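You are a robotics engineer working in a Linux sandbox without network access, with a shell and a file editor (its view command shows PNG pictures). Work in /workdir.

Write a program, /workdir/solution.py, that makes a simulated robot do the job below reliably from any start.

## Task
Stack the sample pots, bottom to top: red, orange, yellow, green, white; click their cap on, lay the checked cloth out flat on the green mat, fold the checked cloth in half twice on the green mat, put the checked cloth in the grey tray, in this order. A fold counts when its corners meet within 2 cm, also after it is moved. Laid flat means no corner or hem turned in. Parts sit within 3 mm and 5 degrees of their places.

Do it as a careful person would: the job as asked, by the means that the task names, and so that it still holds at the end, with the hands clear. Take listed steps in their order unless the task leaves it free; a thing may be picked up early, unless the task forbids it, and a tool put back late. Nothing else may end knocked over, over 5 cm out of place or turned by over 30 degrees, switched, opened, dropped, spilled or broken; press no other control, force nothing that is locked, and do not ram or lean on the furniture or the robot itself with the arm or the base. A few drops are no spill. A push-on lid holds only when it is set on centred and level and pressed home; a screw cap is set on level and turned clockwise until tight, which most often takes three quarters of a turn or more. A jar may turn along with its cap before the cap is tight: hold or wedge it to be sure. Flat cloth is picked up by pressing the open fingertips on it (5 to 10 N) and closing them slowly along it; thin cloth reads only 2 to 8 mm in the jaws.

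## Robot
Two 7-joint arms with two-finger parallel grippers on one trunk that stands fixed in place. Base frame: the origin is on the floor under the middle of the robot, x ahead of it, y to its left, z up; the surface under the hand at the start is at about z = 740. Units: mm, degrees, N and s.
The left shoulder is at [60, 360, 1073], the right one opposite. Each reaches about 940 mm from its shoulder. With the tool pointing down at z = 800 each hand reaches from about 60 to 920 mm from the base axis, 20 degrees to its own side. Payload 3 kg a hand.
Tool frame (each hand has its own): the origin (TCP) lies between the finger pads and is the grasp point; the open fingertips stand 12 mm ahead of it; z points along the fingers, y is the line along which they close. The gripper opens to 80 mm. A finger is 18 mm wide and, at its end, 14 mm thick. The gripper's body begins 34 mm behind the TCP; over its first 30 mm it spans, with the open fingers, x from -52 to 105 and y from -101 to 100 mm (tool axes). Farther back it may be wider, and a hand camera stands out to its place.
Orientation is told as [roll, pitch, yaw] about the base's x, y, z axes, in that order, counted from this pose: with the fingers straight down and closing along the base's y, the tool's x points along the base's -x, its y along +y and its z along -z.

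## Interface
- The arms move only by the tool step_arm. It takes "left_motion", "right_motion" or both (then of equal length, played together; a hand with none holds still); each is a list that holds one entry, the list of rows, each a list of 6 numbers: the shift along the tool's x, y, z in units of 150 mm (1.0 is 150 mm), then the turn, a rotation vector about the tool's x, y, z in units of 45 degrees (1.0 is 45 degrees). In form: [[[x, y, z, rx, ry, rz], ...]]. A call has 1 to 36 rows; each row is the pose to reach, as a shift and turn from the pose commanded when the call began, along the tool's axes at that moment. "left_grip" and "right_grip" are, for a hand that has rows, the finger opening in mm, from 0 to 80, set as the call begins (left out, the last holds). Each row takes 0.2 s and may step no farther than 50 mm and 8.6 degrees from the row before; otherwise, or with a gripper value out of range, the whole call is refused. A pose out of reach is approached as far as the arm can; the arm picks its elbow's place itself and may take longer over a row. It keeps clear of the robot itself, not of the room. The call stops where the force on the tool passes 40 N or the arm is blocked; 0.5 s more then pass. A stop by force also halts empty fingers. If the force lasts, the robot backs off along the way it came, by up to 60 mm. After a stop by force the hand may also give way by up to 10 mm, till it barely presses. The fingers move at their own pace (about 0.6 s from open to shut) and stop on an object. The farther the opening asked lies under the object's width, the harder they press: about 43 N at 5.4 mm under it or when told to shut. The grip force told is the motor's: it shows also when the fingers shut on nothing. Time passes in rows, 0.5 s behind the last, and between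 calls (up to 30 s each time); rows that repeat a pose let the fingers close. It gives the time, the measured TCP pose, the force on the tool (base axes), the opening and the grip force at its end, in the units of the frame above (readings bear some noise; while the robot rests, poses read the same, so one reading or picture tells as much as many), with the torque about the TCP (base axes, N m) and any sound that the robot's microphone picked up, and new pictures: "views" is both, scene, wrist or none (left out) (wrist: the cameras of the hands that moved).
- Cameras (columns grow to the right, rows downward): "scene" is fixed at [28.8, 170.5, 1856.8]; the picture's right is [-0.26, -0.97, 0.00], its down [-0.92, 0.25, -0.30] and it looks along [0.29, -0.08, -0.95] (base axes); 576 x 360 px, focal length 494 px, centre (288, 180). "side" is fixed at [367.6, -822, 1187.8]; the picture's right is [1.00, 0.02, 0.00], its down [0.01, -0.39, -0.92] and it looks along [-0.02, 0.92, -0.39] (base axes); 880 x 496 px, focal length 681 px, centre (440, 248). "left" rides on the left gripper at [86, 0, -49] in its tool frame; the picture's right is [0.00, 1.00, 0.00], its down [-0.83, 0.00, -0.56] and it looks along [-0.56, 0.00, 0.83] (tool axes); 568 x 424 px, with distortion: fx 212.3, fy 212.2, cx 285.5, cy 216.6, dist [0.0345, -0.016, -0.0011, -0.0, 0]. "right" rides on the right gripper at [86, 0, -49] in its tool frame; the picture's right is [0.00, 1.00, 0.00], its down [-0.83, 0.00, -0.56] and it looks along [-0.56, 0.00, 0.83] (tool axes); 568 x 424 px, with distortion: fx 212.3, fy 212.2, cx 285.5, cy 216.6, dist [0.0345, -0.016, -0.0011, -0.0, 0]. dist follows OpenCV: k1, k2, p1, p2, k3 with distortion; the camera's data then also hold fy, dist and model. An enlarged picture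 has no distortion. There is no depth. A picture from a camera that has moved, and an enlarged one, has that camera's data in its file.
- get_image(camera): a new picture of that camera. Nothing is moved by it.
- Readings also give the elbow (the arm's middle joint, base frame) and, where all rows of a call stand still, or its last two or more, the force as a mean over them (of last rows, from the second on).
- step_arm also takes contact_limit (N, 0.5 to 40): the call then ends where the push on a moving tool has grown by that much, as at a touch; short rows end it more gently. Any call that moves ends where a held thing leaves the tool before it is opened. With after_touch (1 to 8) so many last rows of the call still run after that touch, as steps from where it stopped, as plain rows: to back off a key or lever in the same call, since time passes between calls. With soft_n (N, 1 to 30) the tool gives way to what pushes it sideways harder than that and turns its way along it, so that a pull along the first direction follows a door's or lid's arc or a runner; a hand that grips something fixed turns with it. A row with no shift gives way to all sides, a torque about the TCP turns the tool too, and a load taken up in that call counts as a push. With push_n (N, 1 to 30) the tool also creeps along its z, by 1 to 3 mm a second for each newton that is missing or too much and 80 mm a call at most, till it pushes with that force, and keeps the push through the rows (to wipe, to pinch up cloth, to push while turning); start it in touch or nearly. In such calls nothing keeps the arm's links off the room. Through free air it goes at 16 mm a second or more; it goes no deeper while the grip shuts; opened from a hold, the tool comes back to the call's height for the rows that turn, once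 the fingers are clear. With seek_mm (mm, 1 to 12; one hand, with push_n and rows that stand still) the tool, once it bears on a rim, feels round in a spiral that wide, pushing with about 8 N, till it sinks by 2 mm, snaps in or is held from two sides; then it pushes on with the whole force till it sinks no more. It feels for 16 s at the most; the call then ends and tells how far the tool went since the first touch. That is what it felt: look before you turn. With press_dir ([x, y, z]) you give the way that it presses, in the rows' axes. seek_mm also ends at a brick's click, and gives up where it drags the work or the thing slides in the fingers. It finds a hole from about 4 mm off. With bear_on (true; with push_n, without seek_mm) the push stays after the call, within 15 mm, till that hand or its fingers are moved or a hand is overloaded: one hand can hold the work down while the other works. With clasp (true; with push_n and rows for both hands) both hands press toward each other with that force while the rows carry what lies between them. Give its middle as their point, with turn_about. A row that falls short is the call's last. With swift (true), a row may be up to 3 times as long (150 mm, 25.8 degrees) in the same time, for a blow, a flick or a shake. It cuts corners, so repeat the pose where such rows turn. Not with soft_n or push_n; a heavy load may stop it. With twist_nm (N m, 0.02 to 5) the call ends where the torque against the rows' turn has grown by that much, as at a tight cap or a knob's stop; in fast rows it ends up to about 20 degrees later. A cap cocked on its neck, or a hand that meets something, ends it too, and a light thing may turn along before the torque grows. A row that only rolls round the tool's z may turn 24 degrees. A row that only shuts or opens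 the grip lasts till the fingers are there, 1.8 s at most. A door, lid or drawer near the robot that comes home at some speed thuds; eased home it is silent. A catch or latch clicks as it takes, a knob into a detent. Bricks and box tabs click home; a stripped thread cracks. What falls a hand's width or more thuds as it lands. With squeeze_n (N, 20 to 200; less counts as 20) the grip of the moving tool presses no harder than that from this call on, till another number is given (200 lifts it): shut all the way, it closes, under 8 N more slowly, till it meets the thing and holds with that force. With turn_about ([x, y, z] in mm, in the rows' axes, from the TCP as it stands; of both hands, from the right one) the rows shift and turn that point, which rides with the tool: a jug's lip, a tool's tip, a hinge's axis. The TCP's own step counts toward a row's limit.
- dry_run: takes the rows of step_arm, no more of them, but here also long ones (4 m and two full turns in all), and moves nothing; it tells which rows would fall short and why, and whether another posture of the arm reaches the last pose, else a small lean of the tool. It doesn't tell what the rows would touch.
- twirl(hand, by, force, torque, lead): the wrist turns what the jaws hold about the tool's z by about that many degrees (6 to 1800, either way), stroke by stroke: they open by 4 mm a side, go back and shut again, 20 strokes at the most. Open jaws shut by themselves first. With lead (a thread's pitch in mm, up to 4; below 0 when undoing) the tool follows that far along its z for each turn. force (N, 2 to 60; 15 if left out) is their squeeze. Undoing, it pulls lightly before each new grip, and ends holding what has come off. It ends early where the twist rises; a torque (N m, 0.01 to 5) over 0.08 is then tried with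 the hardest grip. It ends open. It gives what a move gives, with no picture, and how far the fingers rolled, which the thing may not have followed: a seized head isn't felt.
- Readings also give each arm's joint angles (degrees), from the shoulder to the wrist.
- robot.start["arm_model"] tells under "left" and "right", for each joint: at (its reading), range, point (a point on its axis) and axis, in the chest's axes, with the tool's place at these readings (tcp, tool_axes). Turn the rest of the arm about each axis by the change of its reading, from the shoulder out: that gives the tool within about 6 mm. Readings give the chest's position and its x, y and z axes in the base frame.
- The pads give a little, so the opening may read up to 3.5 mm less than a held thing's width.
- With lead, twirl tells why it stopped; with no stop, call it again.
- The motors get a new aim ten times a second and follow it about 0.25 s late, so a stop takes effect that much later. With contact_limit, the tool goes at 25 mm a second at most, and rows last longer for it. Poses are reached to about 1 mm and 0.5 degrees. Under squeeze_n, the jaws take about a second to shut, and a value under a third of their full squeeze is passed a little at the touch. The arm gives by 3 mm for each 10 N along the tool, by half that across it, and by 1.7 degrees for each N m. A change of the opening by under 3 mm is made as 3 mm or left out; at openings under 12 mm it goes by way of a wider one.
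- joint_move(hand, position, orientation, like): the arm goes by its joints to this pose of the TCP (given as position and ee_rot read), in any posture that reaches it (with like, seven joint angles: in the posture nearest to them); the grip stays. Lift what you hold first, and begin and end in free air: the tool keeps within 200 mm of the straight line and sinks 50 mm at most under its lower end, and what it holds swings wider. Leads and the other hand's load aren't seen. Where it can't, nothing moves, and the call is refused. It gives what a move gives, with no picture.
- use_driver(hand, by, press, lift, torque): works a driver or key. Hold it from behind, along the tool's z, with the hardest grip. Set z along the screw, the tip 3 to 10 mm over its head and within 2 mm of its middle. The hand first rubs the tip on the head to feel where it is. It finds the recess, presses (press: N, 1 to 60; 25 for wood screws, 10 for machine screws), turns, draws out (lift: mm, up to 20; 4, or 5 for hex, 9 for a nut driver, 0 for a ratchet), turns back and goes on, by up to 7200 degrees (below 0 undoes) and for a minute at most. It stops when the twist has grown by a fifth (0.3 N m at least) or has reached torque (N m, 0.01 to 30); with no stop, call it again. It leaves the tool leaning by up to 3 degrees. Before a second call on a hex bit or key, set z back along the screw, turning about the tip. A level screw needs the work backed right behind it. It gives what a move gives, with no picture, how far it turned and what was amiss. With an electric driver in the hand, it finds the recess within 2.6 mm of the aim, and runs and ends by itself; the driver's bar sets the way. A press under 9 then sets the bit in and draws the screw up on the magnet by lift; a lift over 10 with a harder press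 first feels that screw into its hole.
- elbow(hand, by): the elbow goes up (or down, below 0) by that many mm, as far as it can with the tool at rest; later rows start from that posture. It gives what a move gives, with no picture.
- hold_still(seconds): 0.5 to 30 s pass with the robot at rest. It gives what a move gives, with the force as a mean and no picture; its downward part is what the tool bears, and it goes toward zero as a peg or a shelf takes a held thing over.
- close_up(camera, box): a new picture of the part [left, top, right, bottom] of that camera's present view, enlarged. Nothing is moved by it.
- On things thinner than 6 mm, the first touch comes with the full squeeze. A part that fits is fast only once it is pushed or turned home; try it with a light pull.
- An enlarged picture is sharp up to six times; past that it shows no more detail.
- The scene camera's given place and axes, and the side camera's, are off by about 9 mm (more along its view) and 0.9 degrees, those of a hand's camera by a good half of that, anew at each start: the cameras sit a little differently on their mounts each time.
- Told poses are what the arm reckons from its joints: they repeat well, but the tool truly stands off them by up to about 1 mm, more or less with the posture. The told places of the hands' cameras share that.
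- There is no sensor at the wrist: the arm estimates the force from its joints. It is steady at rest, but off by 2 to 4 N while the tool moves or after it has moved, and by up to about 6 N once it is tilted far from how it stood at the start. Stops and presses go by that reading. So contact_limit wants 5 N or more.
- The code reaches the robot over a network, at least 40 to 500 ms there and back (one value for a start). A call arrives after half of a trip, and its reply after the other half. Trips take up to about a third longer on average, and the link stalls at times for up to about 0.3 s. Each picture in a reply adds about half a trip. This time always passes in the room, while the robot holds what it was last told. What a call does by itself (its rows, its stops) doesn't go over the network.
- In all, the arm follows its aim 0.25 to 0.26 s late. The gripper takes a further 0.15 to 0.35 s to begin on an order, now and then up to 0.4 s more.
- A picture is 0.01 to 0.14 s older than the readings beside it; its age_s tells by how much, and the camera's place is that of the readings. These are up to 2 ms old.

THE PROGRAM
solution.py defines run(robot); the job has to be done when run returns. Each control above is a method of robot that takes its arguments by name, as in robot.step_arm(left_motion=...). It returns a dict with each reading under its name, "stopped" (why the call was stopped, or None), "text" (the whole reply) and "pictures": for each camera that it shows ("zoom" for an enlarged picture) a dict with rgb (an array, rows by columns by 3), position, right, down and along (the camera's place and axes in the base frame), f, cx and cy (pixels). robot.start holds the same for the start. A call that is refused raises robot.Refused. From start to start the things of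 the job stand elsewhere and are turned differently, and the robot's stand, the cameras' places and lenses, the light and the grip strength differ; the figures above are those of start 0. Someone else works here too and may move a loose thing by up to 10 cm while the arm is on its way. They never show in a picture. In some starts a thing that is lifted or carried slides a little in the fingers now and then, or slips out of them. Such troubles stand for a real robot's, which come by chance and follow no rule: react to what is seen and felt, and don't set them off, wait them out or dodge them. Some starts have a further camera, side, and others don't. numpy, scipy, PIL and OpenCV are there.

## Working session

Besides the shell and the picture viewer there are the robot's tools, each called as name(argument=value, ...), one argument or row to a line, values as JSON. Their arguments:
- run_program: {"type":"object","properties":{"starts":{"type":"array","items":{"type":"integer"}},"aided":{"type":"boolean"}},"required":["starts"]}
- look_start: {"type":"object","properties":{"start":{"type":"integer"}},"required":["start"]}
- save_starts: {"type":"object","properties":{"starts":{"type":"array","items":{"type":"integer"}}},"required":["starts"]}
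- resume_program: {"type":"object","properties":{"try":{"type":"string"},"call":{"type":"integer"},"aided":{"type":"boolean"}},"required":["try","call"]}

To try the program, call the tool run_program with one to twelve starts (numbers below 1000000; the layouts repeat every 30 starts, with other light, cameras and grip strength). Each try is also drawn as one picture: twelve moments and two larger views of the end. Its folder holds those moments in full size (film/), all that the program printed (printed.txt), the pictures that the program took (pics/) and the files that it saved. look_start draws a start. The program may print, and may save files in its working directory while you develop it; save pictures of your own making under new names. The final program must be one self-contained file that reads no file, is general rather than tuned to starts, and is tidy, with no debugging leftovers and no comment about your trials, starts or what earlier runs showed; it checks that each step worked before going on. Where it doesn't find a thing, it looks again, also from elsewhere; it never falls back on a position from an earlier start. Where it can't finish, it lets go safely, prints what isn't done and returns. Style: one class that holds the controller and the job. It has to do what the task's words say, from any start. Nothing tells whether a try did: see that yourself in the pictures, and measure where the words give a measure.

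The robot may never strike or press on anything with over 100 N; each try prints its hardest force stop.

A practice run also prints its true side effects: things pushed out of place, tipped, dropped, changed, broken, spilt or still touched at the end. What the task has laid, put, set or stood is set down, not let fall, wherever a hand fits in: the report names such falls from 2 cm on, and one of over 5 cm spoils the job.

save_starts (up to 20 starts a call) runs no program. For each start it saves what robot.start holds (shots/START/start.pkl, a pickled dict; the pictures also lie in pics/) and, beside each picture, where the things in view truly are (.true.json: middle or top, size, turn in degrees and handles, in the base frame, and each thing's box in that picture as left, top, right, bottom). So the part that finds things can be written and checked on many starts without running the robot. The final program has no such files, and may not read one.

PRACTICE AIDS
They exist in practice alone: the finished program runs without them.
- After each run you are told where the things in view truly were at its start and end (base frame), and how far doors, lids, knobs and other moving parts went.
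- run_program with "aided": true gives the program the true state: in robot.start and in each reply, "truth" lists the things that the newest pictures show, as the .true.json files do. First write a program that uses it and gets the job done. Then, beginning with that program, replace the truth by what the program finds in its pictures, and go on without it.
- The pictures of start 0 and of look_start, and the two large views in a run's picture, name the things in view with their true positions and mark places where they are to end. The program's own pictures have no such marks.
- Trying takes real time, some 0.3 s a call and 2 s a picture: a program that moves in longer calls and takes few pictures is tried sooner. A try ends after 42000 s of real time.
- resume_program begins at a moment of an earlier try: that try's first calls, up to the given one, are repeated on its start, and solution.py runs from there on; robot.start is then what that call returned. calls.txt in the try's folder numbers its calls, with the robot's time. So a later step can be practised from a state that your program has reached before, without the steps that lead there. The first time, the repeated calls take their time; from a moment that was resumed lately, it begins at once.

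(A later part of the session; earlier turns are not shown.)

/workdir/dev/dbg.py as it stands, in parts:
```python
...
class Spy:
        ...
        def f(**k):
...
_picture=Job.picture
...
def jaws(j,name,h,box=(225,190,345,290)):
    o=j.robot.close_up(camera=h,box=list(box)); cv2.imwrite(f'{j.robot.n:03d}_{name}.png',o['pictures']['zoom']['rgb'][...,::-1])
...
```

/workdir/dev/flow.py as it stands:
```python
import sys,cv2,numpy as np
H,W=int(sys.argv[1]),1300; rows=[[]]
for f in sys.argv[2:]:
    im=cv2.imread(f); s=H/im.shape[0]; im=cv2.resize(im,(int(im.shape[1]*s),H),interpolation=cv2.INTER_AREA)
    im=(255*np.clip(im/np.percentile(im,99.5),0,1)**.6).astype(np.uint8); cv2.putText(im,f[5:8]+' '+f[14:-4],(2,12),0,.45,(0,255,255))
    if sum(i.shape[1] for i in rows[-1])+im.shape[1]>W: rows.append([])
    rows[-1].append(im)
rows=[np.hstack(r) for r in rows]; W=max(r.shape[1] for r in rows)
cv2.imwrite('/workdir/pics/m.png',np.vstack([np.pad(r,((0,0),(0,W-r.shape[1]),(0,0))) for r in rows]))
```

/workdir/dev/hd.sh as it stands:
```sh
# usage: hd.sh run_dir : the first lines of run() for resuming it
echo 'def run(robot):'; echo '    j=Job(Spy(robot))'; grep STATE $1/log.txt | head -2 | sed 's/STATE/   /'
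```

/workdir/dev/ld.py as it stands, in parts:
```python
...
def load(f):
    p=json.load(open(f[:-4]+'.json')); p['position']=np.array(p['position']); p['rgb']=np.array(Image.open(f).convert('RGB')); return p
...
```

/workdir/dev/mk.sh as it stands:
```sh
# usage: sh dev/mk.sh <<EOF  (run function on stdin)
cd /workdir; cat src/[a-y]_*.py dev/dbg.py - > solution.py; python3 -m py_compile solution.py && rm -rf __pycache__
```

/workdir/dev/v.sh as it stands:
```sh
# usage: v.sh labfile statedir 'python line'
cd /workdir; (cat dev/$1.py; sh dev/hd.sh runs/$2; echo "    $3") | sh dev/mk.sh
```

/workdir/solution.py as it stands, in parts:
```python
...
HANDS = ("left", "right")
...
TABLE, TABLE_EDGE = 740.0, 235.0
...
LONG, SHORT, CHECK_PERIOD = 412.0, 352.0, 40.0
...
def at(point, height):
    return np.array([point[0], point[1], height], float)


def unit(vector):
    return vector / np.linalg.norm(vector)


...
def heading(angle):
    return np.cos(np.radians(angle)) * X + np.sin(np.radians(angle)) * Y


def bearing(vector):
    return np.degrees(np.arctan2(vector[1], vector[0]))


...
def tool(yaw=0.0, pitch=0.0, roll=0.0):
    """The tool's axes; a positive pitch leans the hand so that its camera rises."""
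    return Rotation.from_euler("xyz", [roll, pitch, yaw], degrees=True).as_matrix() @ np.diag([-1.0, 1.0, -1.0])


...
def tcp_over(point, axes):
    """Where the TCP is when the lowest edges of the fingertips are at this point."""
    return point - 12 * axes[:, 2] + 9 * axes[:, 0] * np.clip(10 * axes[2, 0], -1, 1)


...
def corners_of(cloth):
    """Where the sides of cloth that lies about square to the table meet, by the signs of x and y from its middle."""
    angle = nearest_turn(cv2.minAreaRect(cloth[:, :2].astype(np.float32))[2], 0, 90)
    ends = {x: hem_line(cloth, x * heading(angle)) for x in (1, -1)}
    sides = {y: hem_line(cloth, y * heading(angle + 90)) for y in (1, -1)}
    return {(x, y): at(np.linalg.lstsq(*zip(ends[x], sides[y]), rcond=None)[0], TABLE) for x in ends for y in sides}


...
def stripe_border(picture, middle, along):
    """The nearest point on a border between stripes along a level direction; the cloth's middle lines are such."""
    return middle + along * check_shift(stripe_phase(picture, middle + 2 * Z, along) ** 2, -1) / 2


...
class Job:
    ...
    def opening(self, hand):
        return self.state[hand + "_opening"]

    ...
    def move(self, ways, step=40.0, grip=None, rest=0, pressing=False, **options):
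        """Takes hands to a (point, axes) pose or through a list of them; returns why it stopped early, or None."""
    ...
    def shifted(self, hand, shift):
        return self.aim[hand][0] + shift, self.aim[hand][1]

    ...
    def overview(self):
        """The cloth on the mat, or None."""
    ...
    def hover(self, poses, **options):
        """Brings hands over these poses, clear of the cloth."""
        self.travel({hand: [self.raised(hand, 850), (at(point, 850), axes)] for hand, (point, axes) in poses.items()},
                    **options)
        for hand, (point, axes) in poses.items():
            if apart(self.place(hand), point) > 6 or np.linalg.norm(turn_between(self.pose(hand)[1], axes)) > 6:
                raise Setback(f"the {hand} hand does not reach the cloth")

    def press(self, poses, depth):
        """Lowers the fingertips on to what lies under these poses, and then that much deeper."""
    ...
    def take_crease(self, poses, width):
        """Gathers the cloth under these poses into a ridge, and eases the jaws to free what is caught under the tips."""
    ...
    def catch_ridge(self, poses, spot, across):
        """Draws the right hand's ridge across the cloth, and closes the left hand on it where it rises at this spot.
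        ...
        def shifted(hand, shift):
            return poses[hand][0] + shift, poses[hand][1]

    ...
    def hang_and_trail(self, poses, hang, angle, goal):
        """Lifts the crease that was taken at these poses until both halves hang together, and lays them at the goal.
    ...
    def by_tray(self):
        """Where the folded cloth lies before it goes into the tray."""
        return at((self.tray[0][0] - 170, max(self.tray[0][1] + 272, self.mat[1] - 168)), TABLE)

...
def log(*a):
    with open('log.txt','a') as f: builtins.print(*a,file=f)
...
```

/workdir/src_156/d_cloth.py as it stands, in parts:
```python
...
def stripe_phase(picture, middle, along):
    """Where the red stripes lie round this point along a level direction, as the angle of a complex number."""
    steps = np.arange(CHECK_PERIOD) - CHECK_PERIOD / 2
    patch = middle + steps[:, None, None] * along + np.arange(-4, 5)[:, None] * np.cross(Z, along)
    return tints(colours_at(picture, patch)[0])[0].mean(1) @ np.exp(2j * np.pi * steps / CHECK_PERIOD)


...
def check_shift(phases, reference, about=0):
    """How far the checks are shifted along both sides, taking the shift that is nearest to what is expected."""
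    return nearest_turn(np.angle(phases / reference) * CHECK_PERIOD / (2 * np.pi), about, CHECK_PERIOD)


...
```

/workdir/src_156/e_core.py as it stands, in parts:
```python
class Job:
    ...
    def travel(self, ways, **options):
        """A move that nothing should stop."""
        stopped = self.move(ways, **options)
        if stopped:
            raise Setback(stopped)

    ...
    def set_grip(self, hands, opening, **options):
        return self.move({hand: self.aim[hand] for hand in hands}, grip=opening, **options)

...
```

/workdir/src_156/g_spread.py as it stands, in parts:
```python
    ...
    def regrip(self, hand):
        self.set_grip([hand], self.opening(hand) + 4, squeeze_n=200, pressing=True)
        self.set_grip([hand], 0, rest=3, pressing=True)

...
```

View /workdir/pics/m.png

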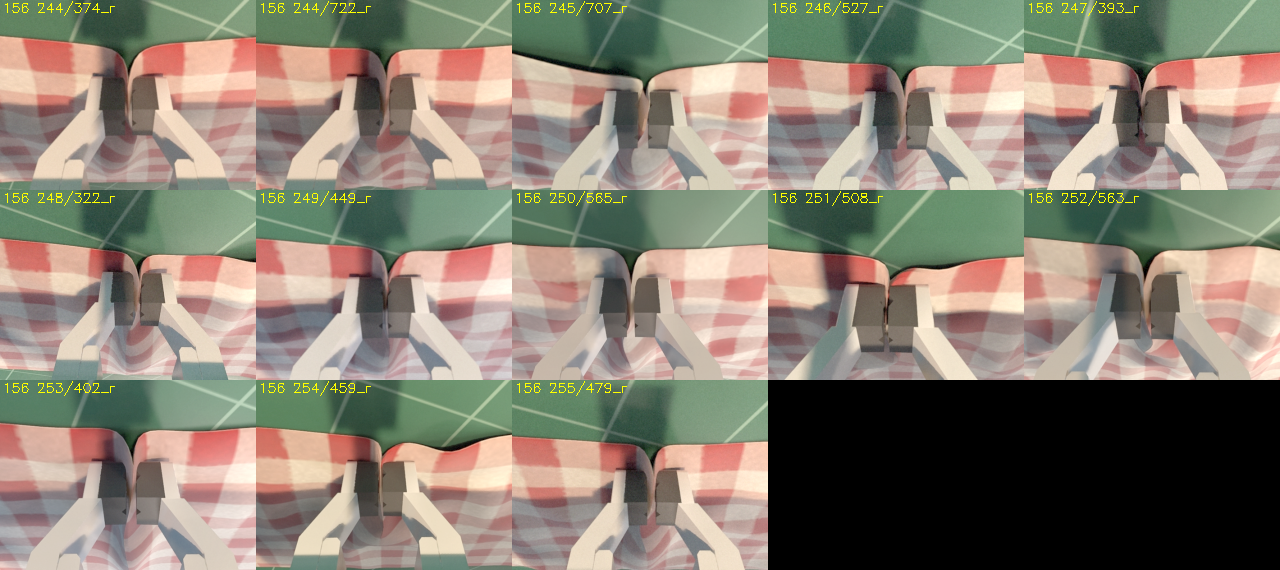

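```bash
cd /workdir; cat > dev/cw.py <<'EOF'
import sys,glob,pickle,cv2,numpy as np
rows=[]
for a in sys.argv[2:]:
    d,n=a.split(':'); r,s=d.split('_'); fs=[f for f in sorted(glob.glob(f'runs/{r}_start{s}/*_catch_ridge.pkl'),key=lambda f:int(f.split('/')[-1].split('_')[0])) if int(n)<int(f.split('/')[-1].split('_')[0])<int(n)+70]
    ims=[]
    for k in eval(sys.argv[1]):
        p=pickle.load(open(fs[min(k,len(fs)-1)],'rb'))[0]; im=p['rgb'][120:424,124:444,::-1].copy()
        im=(255*np.clip(im/np.percentile(im,99.5),0,1)**.7).astype(np.uint8); cv2.putText(im,f'{a} {k}',(2,12),0,.45,(0,255,255)); ims.append(im)
    rows.append(np.hstack(ims))
cv2.imwrite('pics/m.png',np.vstack(rows))
EOF
python3 dev/cw.py '[0,1,3,6]' 156_246:507 156_244:354 156_247:373 156_251:488 156_254:439; grep -A48 "DO fold_second" runs/156_start251/log.txt | cut -c1-200 | head -34
```

```text
DO fold_second
#491 964.8 hover<fold_second l[410.5 456.3 850.8] [  0.2 -11.9 -57.3] F-0.7 o76.4 g0 j3=-21 
#492 969.3 hover<take_crease r[535.8 254.4 850.1] [ -0.3  -6.8 123. ] F-1.1 o46.2 g0 j3=30 
#493 970.9 press<gather r[536.4 254.3 767.7] [ -0.5  -6.8 122.9] F0.5 o46.2 g0 j3=28 
#494 973.8 press<gather r[536.3 254.4 755.5] [ -0.4  -6.8 122.9] F1.0 o46.2 g0 j3=27  stopped in row 11 (right hand): 
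#495 975.2 press<gather r[535.9 254.5 755.3] [ -0.2  -7.1 122.8] F6.0 o46.4 g0 j3=27 
#496 976.8 gather<take_crease r[535.5 254.5 755.3] [ -0.2  -7.3 122.8] F5.5 o41.3 g0 j3=27 
#497 978.7 gather<take_crease r[535.7 254.5 755.3] [ -0.1  -7.2 122.7] F6.1 o36.7 g0 j3=27 
#498 980.6 gather<take_crease r[535.8 255.  755.4] [ -0.1  -7.1 122.7] F6.7 o31.9 g0 j3=27 
#499 982.2 gather<take_crease r[535.8 254.8 755.4] [ -0.2  -7.  122.7] F6.8 o27.0 g0 j3=27 
#500 984.1 gather<take_crease r[535.6 254.7 755.4] [ -0.3  -7.2 122.7] F6.3 o22.4 g0 j3=27 
#501 986.0 gather<take_crease r[535.6 254.7 755.4] [ -0.1  -7.3 122.7] F7.3 o17.6 g0 j3=27 
#502 987.9 gather<take_crease r[536.2 254.8 755.4] [ -0.1  -7.2 122.6] F7.6 o12.7 g0 j3=27 
#503 989.1 gather<take_crease r[535.8 254.6 755.4] [ -0.4  -7.1 122.7] F7.8 o1.9 g38 j3=27 
#504 990.7 take_crease<fold_second r[535.8 254.6 755.4] [ -0.4  -7.1 122.7] F7.8 o1.9 g38 j3=27 
#505 991.7 take_crease<fold_second r[535.2 253.4 758.4] [ -0.1  -7.2 122.6] F-1.1 o1.9 g38 j3=27 
#506 993.2 regrip<take_crease r[535.3 253.4 758.5] [ -0.1  -7.2 122.6] F-0.9 o5.9 g0 j3=27 
#507 995.0 regrip<take_crease r[535.2 253.4 758.6] [ -0.1  -7.2 122.6] F-0.7 o1.9 g38 j3=27 
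#509 997.0 catch_ridge<fold_second l[446.3 400.5 767.7] [  0.1 -11.8 -57.2] F-0.1 o44.3 g0 j3=-6 
#510 998.6 catch_ridge<fold_second l[451.  393.7 767.7] [  0.1 -11.7 -57.2] F-1.1 o44.3 g0 j3=-5 r[539.7 246.6 777.2] [ -0.1  -7.2 122.6] F-0.5 o1.9 g38 j3=28 
drawn [1.9 3.5]
#512 1000.3 catch_ridge<fold_second l[456.2 386.5 767.8] [  0.1 -11.7 -57.2] F-0.7 o44.3 g0 j3=-5 r[543.9 239.5 780.5] [ -0.1  -7.2 122.6] F-0.7 o1.9 g38 j3=28 
drawn [2.8 3.8]
#514 1001.9 catch_ridge<fold_second l[460.3 379.9 767.8] [  0.1 -11.7 -57.2] F-0.3 o44.3 g0 j3=-5 r[549.3 232.3 783.3] [ -0.1  -7.2 122.6] F-0.2 o1.9 g38 j3=28 
drawn [3.3 3.8]
#516 1003.5 catch_ridge<fold_second l[464.8 372.1 768.1] [  0.1 -11.7 -57.3] F-0.7 o44.3 g0 j3=-4 r[553.3 225.  785.9] [ -0.1  -7.2 122.6] F0.7 o1.9 g38 j3=28 
drawn [2.9 3.5]
#518 1005.2 catch_ridge<fold_second l[469.4 365.1 767.9] [  0.1 -11.7 -57.2] F-0.7 o44.3 g0 j3=-4 r[557.9 217.9 788.6] [ -0.1  -7.2 122.6] F-1.0 o1.9 g38 j3=28 
drawn [3.4 3.9]
#520 1006.8 catch_ridge<fold_second l[474.  358.1 767.7] [  0.1 -11.7 -57.2] F-0.3 o44.3 g0 j3=-4 r[562.9 210.6 791.2] [ -0.1  -7.2 122.6] F-0.9 o1.9 g38 j3=28 
drawn [3.6 4. ]
#522 1008.4 catch_ridge<fold_second l[478.6 351.2 767.7] [  0.1 -11.7 -57.2] F0.7 o44.3 g0 j3=-4 r[567.  203.9 794.2] [ -0.1  -7.2 122.6] F-0.7 o1.9 g38 j3=28 
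drawn [4.1 4. ]
#524 1010.6 catch_ridge<fold_second l[483.5 344.2 766.9] [  0.1 -11.7 -57.2] F0.8 o37.3 g0 j3=-4 r[571.3 196.4 796.8] [ -0.1  -7.2 122.6] F-2.3 o1.9 g37 j3=28 
```

View /workdir/pics/m.png

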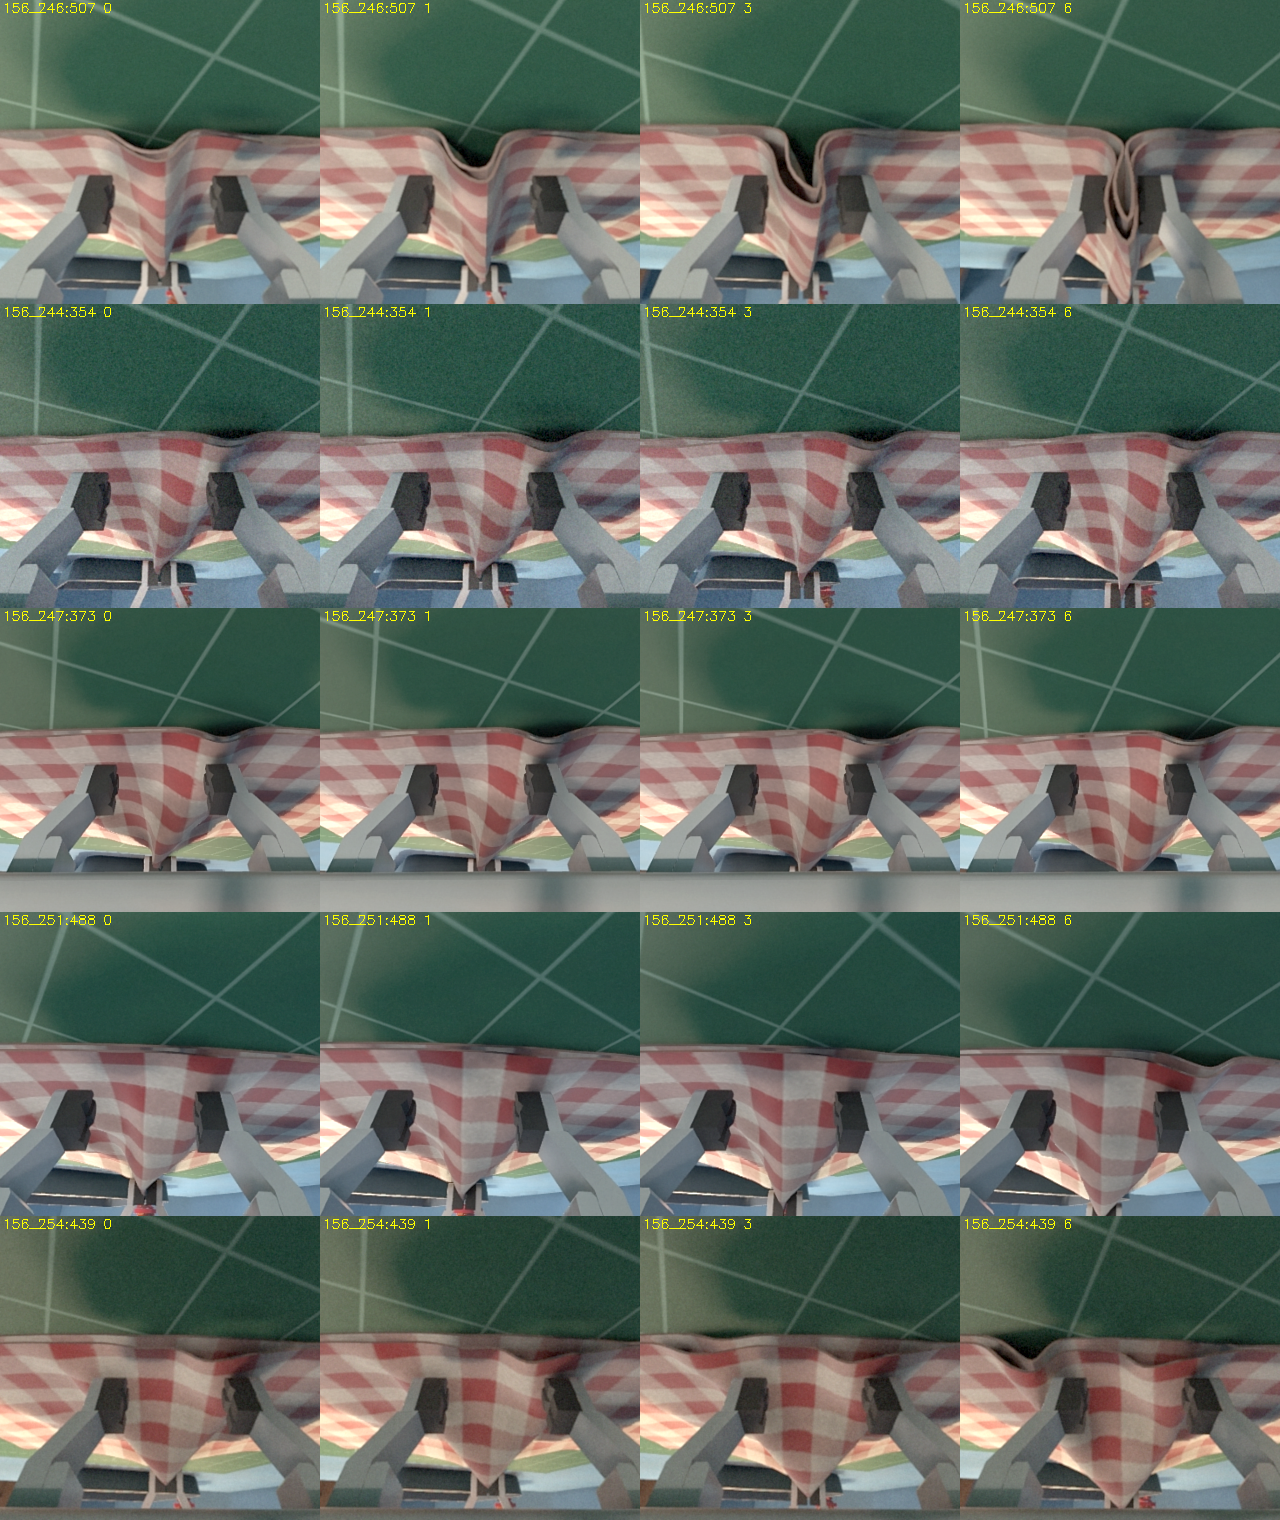

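```bash
cd /workdir; cat > dev/lab_2.py <<'EOF'
peek=lambda *a:0
def corners(j): return np.array(j.robot.truth['checked cloth']['own_corners'],float)
def lp(j,name,h='left'):
    o=j.robot.get_image(camera=h); cv2.imwrite(f'{j.robot.n:03d}_{name}.png',o['pictures'][h]['rgb'][170:424,144:424,::-1])
def f2(j,inset=11,seed=(),width=46,full=True,depth=3,pitch=-7):
    cloth=j.overview(); j.folds=1; cs=corners_of(cloth); c0=corners(j)
    free,joined=((cs[1,y]+cs[-1,y])/2 for y in (1,-1))
    across,angle=unit(free-joined),bearing(free-joined)-90
    free,joined=(stripe_border(j.view,s,heading(angle)) for s in (free-16*across,joined+18*across))
    grips={"left":(free,tool(angle-90,-12)),"right":(joined+(inset-18)*across,tool(angle+90,pitch))}
    poses={h:(tcp_over(*g),g[1]) for h,g in grips.items()}
    if seed:
        j.hover(poses,grip=seed[0],squeeze_n=200); pr=j.press(poses,depth)
        for o in seed[1:]: j.move(pr,grip=o,pressing=True)
        lp(j,'seed'); lp(j,'seedr','right')
        j.move({h:j.shifted(h,30*Z) for h in HANDS},step=10); lp(j,'seedup')
    j.hover({"left":(free+60*across,grips["left"][1])})
    j.take_crease({"right":poses["right"]},width); log('peek right',j.opening('right'))
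    try: shift=j.catch_ridge(poses,grips["left"][0],across)
    except Setback: return
    log('peek jaws',j.opening('left'),j.opening('right'))
    if not full: return
    j.hang_and_trail({h:(p+shift,a) for h,(p,a) in poses.items()},SHORT/2-20,angle,at((490,max(j.by_tray[1],150)),TABLE))
    result(j)
def result(j):
    j.overview(); cv2.imwrite(f'{j.robot.n:03d}_end.png',j.view['rgb'][...,::-1]); q=corners(j); q=q[q[:,2].argsort()]
    log('peek',(q[1:]-q[0]).T.round().astype(int).tolist(),'m',int(np.linalg.norm(q[:,None]-q,axis=-1).max()))
EOF
cat > dev/c2.sh <<'EOF'
cd /workdir; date; d=$(ls -d runs/* | tail -1); grep -E "peek|SETB|drawn|limit at" $d/log.txt | sed 's/drawn//' | tr '\n' ' ' | cut -c1-900
python3 - $d <<'PY'
import sys,glob,pickle,cv2
fs=sorted(glob.glob(sys.argv[1]+'/*_catch_ridge.pkl'))
for f in fs[::2]: cv2.imwrite(f[:-16]+'_c.png',pickle.load(open(f,'rb'))[0]['rgb'][170:424,144:424,::-1])
PY
python3 dev/flow.py ${1:-190} $d/0*.png
EOF
sh dev/v.sh lab_2 156_start244 'f2(j,seed=(56,51,46))'; tail -5 solution.py | cut -c1-200; sed -n 352,358p runs/156_start244/calls.txt | cut -c1-150
```

```text
def run(robot):
    j=Job(Spy(robot))
    j.mat=np.array([497.85, 294.77, 740.0]); j.mount={h:np.array(v) for h,v in {'left': [1.956, -0.503, 3.602, -0.569, 0.019, 0.13], 'right': [-0.542, 5.186, -1.626, -0.209, 0.41, 0.128]}.items()}
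    j.tray=(np.array([571.8, -145.2, 770.0]),0,TRAY)
    f2(j,seed=(56,51,46))
352 605.8 s step_arm
353 609.2 s step_arm
354 611.9 s joint_move
355 612.0 s get_image
356 612.1 s close_up
357 615.2 s step_arm
358 619.3 s step_arm
```

resume_program(
  try="156_start244",
  call=354,
  aided=true,
)

```text
start 244: the program ran to its end; ended at 694 s after 61 calls; force stops 0; side effects: none; picture: runs/157_start244/film.png
truly, at the start (base frame, mm): red sample pot middle [393.0, -17.0, 760.0], turned -90.0 degrees; orange sample pot middle [301.0, -220.0, 760.0], turned -89.0 degrees; yellow sample pot middle [399.0, -243.0, 760.0], turned -93.0 degrees; green sample pot middle [400.0, -159.0, 760.0], turned -92.0 degrees; white sample pot middle [317.0, -58.0, 760.0], turned -88.0 degrees; black pot cap middle [308.0, -146.0, 748.0], turned -6.0 degrees; checked cloth middle [466.0, 302.0, 764.0], its own corners [[439.0, 266.0, 741.0], [498.0, 190.0, 741.0], [420.0, 298.0, 790.0], [443.0, 476.0, 741.0]], 18% lying open; green mat top [498.0, 295.0, 740.0], turned -90.0 degrees; grey tray top [573.0, -145.0, 744.0], turned -90.0 degrees; grey tray middle [573.0, -145.0, 755.0], turned -90.0 degrees
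truly, at the end (base frame, mm): red sample pot middle [754.0, -215.0, 760.0], turned -140.0 degrees; orange sample pot middle [754.0, -215.0, 794.0], turned -139.0 degrees; yellow sample pot middle [754.0, -215.0, 828.0], turned -113.0 degrees; green sample pot middle [754.0, -215.0, 862.0], turned -143.0 degrees; white sample pot middle [754.0, -214.0, 896.0], turned -137.0 degrees; black pot cap middle [754.0, -214.0, 919.0], turned -56.0 degrees; checked cloth middle [421.0, 161.0, 743.0], its own corners [[339.0, 262.0, 744.0], [342.0, 265.0, 742.0], [348.0, 266.0, 741.0], [350.0, 262.0, 754.0]], 26% lying open; green mat top [498.0, 295.0, 740.0], turned -90.0 degrees; grey tray top [573.0, -145.0, 744.0], turned -90.0 degrees; grey tray middle [573.0, -145.0, 755.0], turned -90.0 degrees
```

```bash
sh /workdir/dev/c2.sh
```

```text
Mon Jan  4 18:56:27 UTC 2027
peek right 4.2  [8.3 6.4]  [12.7 10. ]  [16.7 13.2]  [22.6 17.5]  [28.6 21.7]  [33.6 25.7]  [37.4 27.9] peek jaws 5.1 4.2 peek [[-6, -9, 2], [-1, -4, -4], [1, 3, 13]] m 14 
```

View /workdir/pics/m.png

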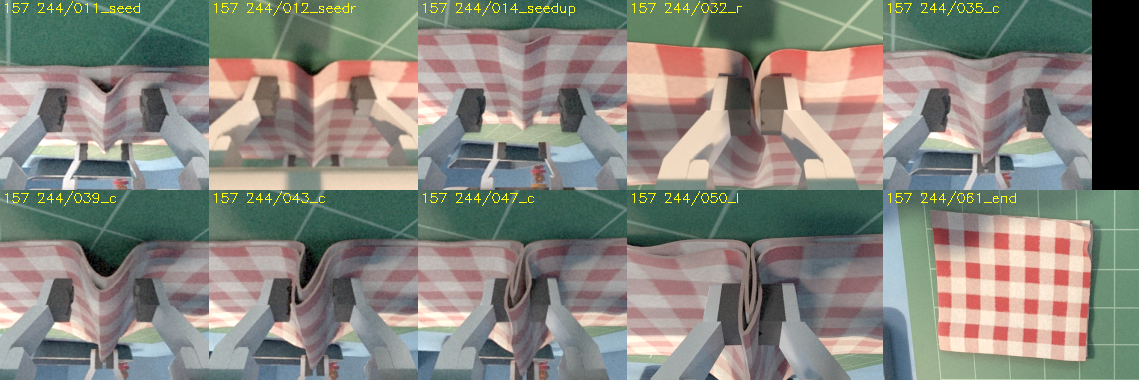

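```bash
cd /workdir; sh dev/v.sh lab_2 156_start244 'f2(j,inset=4,seed=(56,51,46))'
```

```text
(no output)
```

resume_program(
  try="156_start244",
  call=354,
  aided=true,
)

```text
start 244: the program ran to its end; ended at 695 s after 63 calls; force stops 0; side effects: none; picture: runs/158_start244/film.png
truly, at the start (base frame, mm): red sample pot middle [393.0, -17.0, 760.0], turned -90.0 degrees; orange sample pot middle [301.0, -220.0, 760.0], turned -89.0 degrees; yellow sample pot middle [399.0, -243.0, 760.0], turned -93.0 degrees; green sample pot middle [400.0, -159.0, 760.0], turned -92.0 degrees; white sample pot middle [317.0, -58.0, 760.0], turned -88.0 degrees; black pot cap middle [308.0, -146.0, 748.0], turned -6.0 degrees; checked cloth middle [466.0, 302.0, 764.0], its own corners [[439.0, 266.0, 741.0], [498.0, 190.0, 741.0], [420.0, 298.0, 790.0], [443.0, 476.0, 741.0]], 18% lying open; green mat top [498.0, 295.0, 740.0], turned -90.0 degrees; grey tray top [573.0, -145.0, 744.0], turned -90.0 degrees; grey tray middle [573.0, -145.0, 755.0], turned -90.0 degrees
truly, at the end (base frame, mm): red sample pot middle [754.0, -215.0, 760.0], turned -140.0 degrees; orange sample pot middle [754.0, -215.0, 794.0], turned -139.0 degrees; yellow sample pot middle [754.0, -215.0, 828.0], turned -113.0 degrees; green sample pot middle [754.0, -215.0, 862.0], turned -143.0 degrees; white sample pot middle [754.0, -214.0, 896.0], turned -137.0 degrees; black pot cap middle [754.0, -214.0, 919.0], turned -56.0 degrees; checked cloth middle [425.0, 166.0, 743.0], its own corners [[349.0, 272.0, 744.0], [351.0, 273.0, 742.0], [358.0, 273.0, 741.0], [359.0, 272.0, 753.0]], 26% lying open; green mat top [498.0, 295.0, 740.0], turned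 -90.0 degrees; grey tray top [573.0, -145.0, 744.0], turned -90.0 degrees; grey tray middle [573.0, -145.0, 755.0], turned -90.0 degrees
```

```bash
cd /workdir; sh dev/c2.sh; sh dev/v.sh lab_2 156_start244 'f2(j,inset=7,seed=(61,56,51,46))'
```

```text
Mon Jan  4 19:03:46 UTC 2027
peek right 3.7  [9.4 3.4]  [12.2  5.9]  [15.   8.6]  [19.  14.3]  [23.9 20.1]  [32.3 26.7]  [36.5 30.1]  [44.  35.6] peek jaws 5.7 3.7 peek [[-7, -9, 1], [0, -1, -1], [1, 3, 12]] m 13 
```

resume_program(
  try="156_start244",
  call=354,
  aided=true,
)

```text
start 244: the program ran to its end; ended at 703 s after 64 calls; force stops 0; side effects: none; picture: runs/159_start244/film.png
truly, at the start (base frame, mm): red sample pot middle [393.0, -17.0, 760.0], turned -90.0 degrees; orange sample pot middle [301.0, -220.0, 760.0], turned -89.0 degrees; yellow sample pot middle [399.0, -243.0, 760.0], turned -93.0 degrees; green sample pot middle [400.0, -159.0, 760.0], turned -92.0 degrees; white sample pot middle [317.0, -58.0, 760.0], turned -88.0 degrees; black pot cap middle [308.0, -146.0, 748.0], turned -6.0 degrees; checked cloth middle [466.0, 302.0, 764.0], its own corners [[439.0, 266.0, 741.0], [498.0, 190.0, 741.0], [420.0, 298.0, 790.0], [443.0, 476.0, 741.0]], 18% lying open; green mat top [498.0, 295.0, 740.0], turned -90.0 degrees; grey tray top [573.0, -145.0, 744.0], turned -90.0 degrees; grey tray middle [573.0, -145.0, 755.0], turned -90.0 degrees
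truly, at the end (base frame, mm): red sample pot middle [754.0, -215.0, 760.0], turned -140.0 degrees; orange sample pot middle [754.0, -215.0, 794.0], turned -139.0 degrees; yellow sample pot middle [754.0, -215.0, 828.0], turned -113.0 degrees; green sample pot middle [754.0, -215.0, 862.0], turned -143.0 degrees; white sample pot middle [754.0, -214.0, 896.0], turned -137.0 degrees; black pot cap middle [754.0, -214.0, 919.0], turned -56.0 degrees; checked cloth middle [423.0, 168.0, 745.0], its own corners [[348.0, 276.0, 746.0], [343.0, 272.0, 741.0], [360.0, 275.0, 741.0], [363.0, 275.0, 755.0]], 26% lying open; green mat top [498.0, 295.0, 740.0], turned -90.0 degrees; grey tray top [573.0, -145.0, 744.0], turned -90.0 degrees; grey tray middle [573.0, -145.0, 755.0], turned -90.0 degrees
```

```bash
cd /workdir; sh dev/c2.sh; python3 dev/flow.py 190 runs/158*/0*.png runs/159*/0*.png
```

```text
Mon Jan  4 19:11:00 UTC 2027
peek right 4.0  [6.9 5.4]  [10.3  7.6]  [11.6  8.7]  [13.6 10.7]  [15.8 12.3]  [18.8 14. ]  [22.7 16.4]  [27.1 20.3] peek jaws 3.3 4.0 peek [[17, 5, 20], [3, 4, 3], [0, 5, 14]] m 24 
```

View /workdir/pics/m.png

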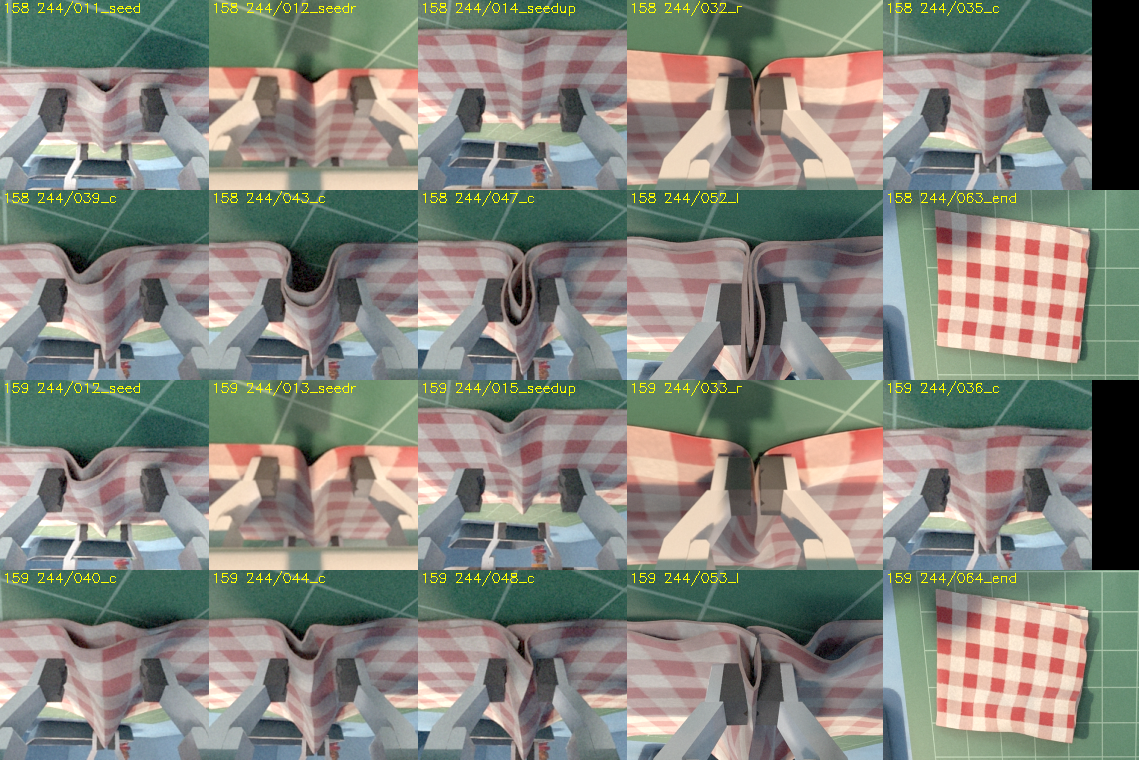

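```bash
cd /workdir; cat >> dev/lab_2.py <<'EOF'
def f3(j,inset=8,creep=1.5,width=50,both=True,depth=3,lin=16,full=True):
    cloth=j.overview(); j.folds=1; cs=corners_of(cloth); c0=corners(j)
    free,joined=((cs[1,y]+cs[-1,y])/2 for y in (1,-1))
    across,angle=unit(free-joined),bearing(free-joined)-90
    free,joined=(stripe_border(j.view,s,heading(angle)) for s in (free-lin*across,joined+18*across))
    grips={"left":(free,tool(angle-90,-12)),"right":(joined+(inset-18)*across,tool(angle+90,-7))}
    poses={h:(tcp_over(*g),g[1]) for h,g in grips.items()}
    j.hover(poses,grip=width,squeeze_n=200); pr=j.press(poses if both else {'right':poses['right']},depth)
    for k,o in enumerate([*np.linspace(width,13,int(width/5)-1)[1:],0]):
        shift=-across*creep*(width-max(o,6))
        j.move({h:(p+shift,a) for h,(p,a) in pr.items()},grip=o,pressing=True,step=2)
        if k%2: lp(j,f'g{o:.0f}'); lp(j,f'r{o:.0f}','right')
    poses={h:(p+shift,a) for h,(p,a) in poses.items()}
    j.set_grip(pr,0,rest=3,pressing=True); j.move({h:(poses[h][0]+6*Z,poses[h][1]) for h in pr},squeeze_n=200)
    for h in pr: j.regrip(h); jaws(j,'j'+h,h,(165,200,405,380))
    log('peek jaws',j.opening('left'),j.opening('right'))
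    if not both:
        j.view=dict(j.view,position=j.view['position']+shift)
        shift=j.catch_ridge(poses,free+shift,across); poses={h:(p+shift,a) for h,(p,a) in poses.items()}; log('peek jaws',j.opening('left'),j.opening('right'))
    if not full or j.opening('left')<3: return
    j.hang_and_trail(poses,SHORT/2-20,angle,at((490,max(j.by_tray[1],150)),TABLE))
    result(j)
EOF
sh dev/v.sh lab_2 156_start244 'f3(j)'
```

```text
(no output)
```

resume_program(
  try="156_start244",
  call=354,
  aided=true,
)

```text
start 244: the program ran to its end; ended at 672 s after 44 calls; force stops 0; side effects: none; picture: runs/160_start244/film.png
truly, at the start (base frame, mm): red sample pot middle [393.0, -17.0, 760.0], turned -90.0 degrees; orange sample pot middle [301.0, -220.0, 760.0], turned -89.0 degrees; yellow sample pot middle [399.0, -243.0, 760.0], turned -93.0 degrees; green sample pot middle [400.0, -159.0, 760.0], turned -92.0 degrees; white sample pot middle [317.0, -58.0, 760.0], turned -88.0 degrees; black pot cap middle [308.0, -146.0, 748.0], turned -6.0 degrees; checked cloth middle [466.0, 302.0, 764.0], its own corners [[439.0, 266.0, 741.0], [498.0, 190.0, 741.0], [420.0, 298.0, 790.0], [443.0, 476.0, 741.0]], 18% lying open; green mat top [498.0, 295.0, 740.0], turned -90.0 degrees; grey tray top [573.0, -145.0, 744.0], turned -90.0 degrees; grey tray middle [573.0, -145.0, 755.0], turned -90.0 degrees
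truly, at the end (base frame, mm): red sample pot middle [754.0, -215.0, 760.0], turned -140.0 degrees; orange sample pot middle [754.0, -215.0, 794.0], turned -139.0 degrees; yellow sample pot middle [754.0, -215.0, 828.0], turned -113.0 degrees; green sample pot middle [754.0, -215.0, 862.0], turned -143.0 degrees; white sample pot middle [754.0, -214.0, 896.0], turned -137.0 degrees; black pot cap middle [754.0, -214.0, 919.0], turned -56.0 degrees; checked cloth middle [413.0, 157.0, 744.0], its own corners [[325.0, 255.0, 744.0], [325.0, 252.0, 741.0], [332.0, 254.0, 741.0], [335.0, 254.0, 753.0]], 26% lying open; green mat top [498.0, 295.0, 740.0], turned -90.0 degrees; grey tray top [573.0, -145.0, 744.0], turned -90.0 degrees; grey tray middle [573.0, -145.0, 755.0], turned -90.0 degrees
```

```bash
sh /workdir/dev/c2.sh
```

```text
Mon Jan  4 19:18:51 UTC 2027
peek jaws 3.3 4.0 peek [[7, 0, 10], [2, 3, 2], [0, 3, 12]] m 15 
```

View /workdir/pics/m.png

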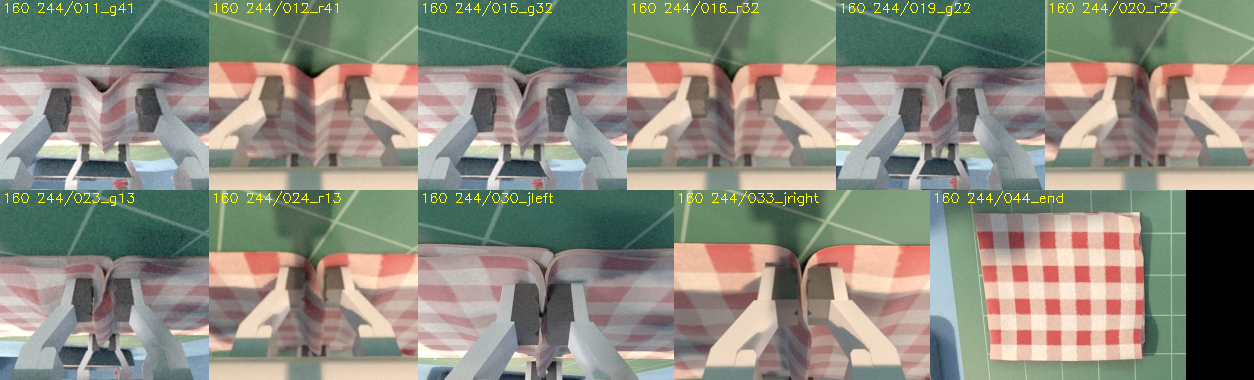

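```bash
cd /workdir; cat >> dev/lab_2.py <<'EOF'
def f4(j,inset=8,creep=1.2,width=54,seed=2,depth=3,lin=16,full=True,tail=((44,14,8),(44,14,20),(37,14,26),(31,14,29),(25,14,32),(19,14,35),(13,14,38)),pull=8.5):
    cloth=j.overview(); j.folds=1; cs=corners_of(cloth); c0=corners(j)
    free,joined=((cs[1,y]+cs[-1,y])/2 for y in (1,-1))
    across,angle=unit(free-joined),bearing(free-joined)-90; along=np.cross(across,Z)
    free,joined=(stripe_border(j.view,s,heading(angle)) for s in (free-lin*across,joined+18*across))
    grips={"left":(free,tool(angle-90,-12)),"right":(joined+(inset-18)*across,tool(angle+90,-7))}
    poses={h:(tcp_over(*g),g[1]) for h,g in grips.items()}
    flanks=lambda picture,middle: np.array([stripe_phase(picture, middle + 62 * way + 5 * Z, -way) for way in (along, -along)])
    flat=flanks(j.view,free); dr=np.zeros(2)
    def see(name,shift):
        nonlocal dr; p=_picture(j,'left'); dr=check_shift(flanks(p,free+shift),flat,dr); log('drawn',dr.round().astype(int))
        if name: cv2.imwrite(f'{j.robot.n:03d}_{name}.png',p['rgb'][170:424,144:424,::-1])
    j.hover(poses,grip=width,squeeze_n=200); pr=j.press(poses,depth); lo=width
    for k,o in enumerate([*np.linspace(width,13,int(width/5)-1)[1:],0]):
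        shift=-across*creep*(width-max(o,6))
        if k<seed: lo=o
        elif k==seed: pr['left']=(poses['left'][0]+14*Z,poses['left'][1]); j.move({'left':(at(j.aim['left'][0],pr['left'][0][2]),pr['left'][1])})
        j.move({h:(p+shift,a) for h,(p,a) in pr.items()},right_grip=float(o),left_grip=float(lo),pressing=True,step=2)
        if k%2: see(f'g{o:.0f}',shift)
    poses={h:(p+shift,a) for h,(p,a) in poses.items()}; s0=shift
    j.set_grip(['right'],0,rest=3,pressing=True); j.move({'right':(poses['right'][0]+6*Z,poses['right'][1])},squeeze_n=200)
    j.regrip('right'); jaws(j,'jr','right',(165,200,405,380)); log('peek right',j.opening('right'))
    for k,(o,h,hr) in enumerate(tail):
        shift=-across*pull*(k+1)
        j.move({'left':(poses['left'][0]+shift+h*Z+np.clip(np.diff(dr)/2,-8,8)*along,poses['left'][1]),'right':(poses['right'][0]+shift+hr*Z,poses['right'][1])},step=6,left_grip=float(o)); see(f't{o}' if k%2==0 else '',s0+shift)
    j.travel({"left":j.shifted("left",-4*Z)}); j.set_grip(['left'],0,rest=3); jaws(j,'jl','left',(165,200,405,380))
    poses={h:(p+shift,a) for h,(p,a) in poses.items()}; log('peek jaws',j.opening('left'),j.opening('right'))
    if not full or j.opening('left')<3: return
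    j.hang_and_trail(poses,SHORT/2-20,angle,at((490,max(j.by_tray[1],150)),TABLE))
    result(j)
EOF
sh dev/v.sh lab_2 156_start244 'f4(j,creep=1,full=False,tail=((44,14,16),(37,14,22),(31,14,26),(25,14,29),(19,14,32),(13,14,35)),pull=7)'
```

```text
(no output)
```

resume_program(
  try="156_start244",
  call=354,
  aided=true,
)

```text
start 244: the program ran to its end; ended at 659 s after 42 calls; force stops 0; side effects: checked cloth is still touched; picture: runs/161_start244/film.png
truly, at the start (base frame, mm): red sample pot middle [393.0, -17.0, 760.0], turned -90.0 degrees; orange sample pot middle [301.0, -220.0, 760.0], turned -89.0 degrees; yellow sample pot middle [399.0, -243.0, 760.0], turned -93.0 degrees; green sample pot middle [400.0, -159.0, 760.0], turned -92.0 degrees; white sample pot middle [317.0, -58.0, 760.0], turned -88.0 degrees; black pot cap middle [308.0, -146.0, 748.0], turned -6.0 degrees; checked cloth middle [466.0, 302.0, 764.0], its own corners [[439.0, 266.0, 741.0], [498.0, 190.0, 741.0], [420.0, 298.0, 790.0], [443.0, 476.0, 741.0]], 18% lying open; green mat top [498.0, 295.0, 740.0], turned -90.0 degrees; grey tray top [573.0, -145.0, 744.0], turned -90.0 degrees; grey tray middle [573.0, -145.0, 755.0], turned -90.0 degrees
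truly, at the end (base frame, mm): red sample pot middle [754.0, -215.0, 760.0], turned -140.0 degrees; orange sample pot middle [754.0, -215.0, 794.0], turned -139.0 degrees; yellow sample pot middle [754.0, -215.0, 828.0], turned -113.0 degrees; green sample pot middle [754.0, -215.0, 862.0], turned -143.0 degrees; white sample pot middle [754.0, -214.0, 896.0], turned -137.0 degrees; black pot cap middle [754.0, -214.0, 919.0], turned -56.0 degrees; checked cloth middle [517.0, 179.0, 746.0], its own corners [[330.0, 200.0, 741.0], [629.0, 327.0, 749.0], [630.0, 320.0, 755.0], [336.0, 198.0, 749.0]], 45% lying open; green mat top [498.0, 295.0, 740.0], turned -90.0 degrees; grey tray top [573.0, -145.0, 744.0], turned -90.0 degrees; grey tray middle [573.0, -145.0, 755.0], turned -90.0 degrees
```

```bash
sh /workdir/dev/c2.sh
```

```text
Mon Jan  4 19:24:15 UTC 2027
 [10  9]  [8 5]  [9 5]  [9 2] peek right 4.2  [9 3]  [10  5]  [11  6]  [12  6]  [13  6]  [17 10] peek jaws 4.2 4.0 
```

View /workdir/pics/m.png

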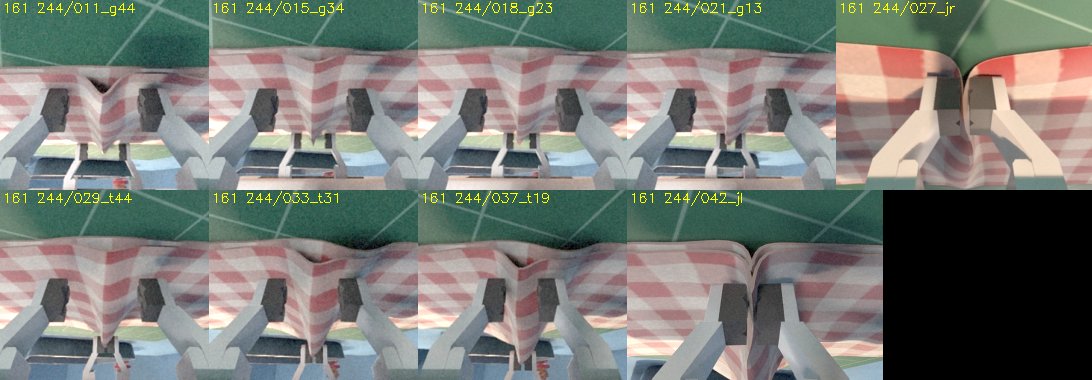

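```bash
cd /workdir; sh dev/v.sh lab_2 156_start244 'f4(j,width=50,seed=6,creep=1,tail=((31,14,24),(31,14,30),(25,14,34),(19,14,37),(13,14,39)),pull=8)'
```

```text
(no output)
```

resume_program(
  try="156_start244",
  call=354,
  aided=true,
)

```text
start 244: the program ran to its end; ended at 684 s after 51 calls; force stops 0; side effects: none; picture: runs/162_start244/film.png
truly, at the start (base frame, mm): red sample pot middle [393.0, -17.0, 760.0], turned -90.0 degrees; orange sample pot middle [301.0, -220.0, 760.0], turned -89.0 degrees; yellow sample pot middle [399.0, -243.0, 760.0], turned -93.0 degrees; green sample pot middle [400.0, -159.0, 760.0], turned -92.0 degrees; white sample pot middle [317.0, -58.0, 760.0], turned -88.0 degrees; black pot cap middle [308.0, -146.0, 748.0], turned -6.0 degrees; checked cloth middle [466.0, 302.0, 764.0], its own corners [[439.0, 266.0, 741.0], [498.0, 190.0, 741.0], [420.0, 298.0, 790.0], [443.0, 476.0, 741.0]], 18% lying open; green mat top [498.0, 295.0, 740.0], turned -90.0 degrees; grey tray top [573.0, -145.0, 744.0], turned -90.0 degrees; grey tray middle [573.0, -145.0, 755.0], turned -90.0 degrees
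truly, at the end (base frame, mm): red sample pot middle [754.0, -215.0, 760.0], turned -140.0 degrees; orange sample pot middle [754.0, -215.0, 794.0], turned -139.0 degrees; yellow sample pot middle [754.0, -215.0, 828.0], turned -113.0 degrees; green sample pot middle [754.0, -215.0, 862.0], turned -143.0 degrees; white sample pot middle [754.0, -214.0, 896.0], turned -137.0 degrees; black pot cap middle [754.0, -214.0, 919.0], turned -56.0 degrees; checked cloth middle [415.0, 157.0, 743.0], its own corners [[322.0, 251.0, 744.0], [325.0, 253.0, 741.0], [337.0, 258.0, 741.0], [344.0, 256.0, 755.0]], 26% lying open; green mat top [498.0, 295.0, 740.0], turned -90.0 degrees; grey tray top [573.0, -145.0, 744.0], turned -90.0 degrees; grey tray middle [573.0, -145.0, 755.0], turned -90.0 degrees
```

```bash
sh /workdir/dev/c2.sh
```

```text
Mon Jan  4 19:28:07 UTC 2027
 [ 9 11]  [12 15]  [15 21]  [11 11] peek right 4.4  [14  9]  [17 12]  [20 13]  [23 12]  [25 13] peek jaws 5.1 4.4 peek [[12, -3, 19], [5, -2, 3], [0, 3, 14]] m 25 
```

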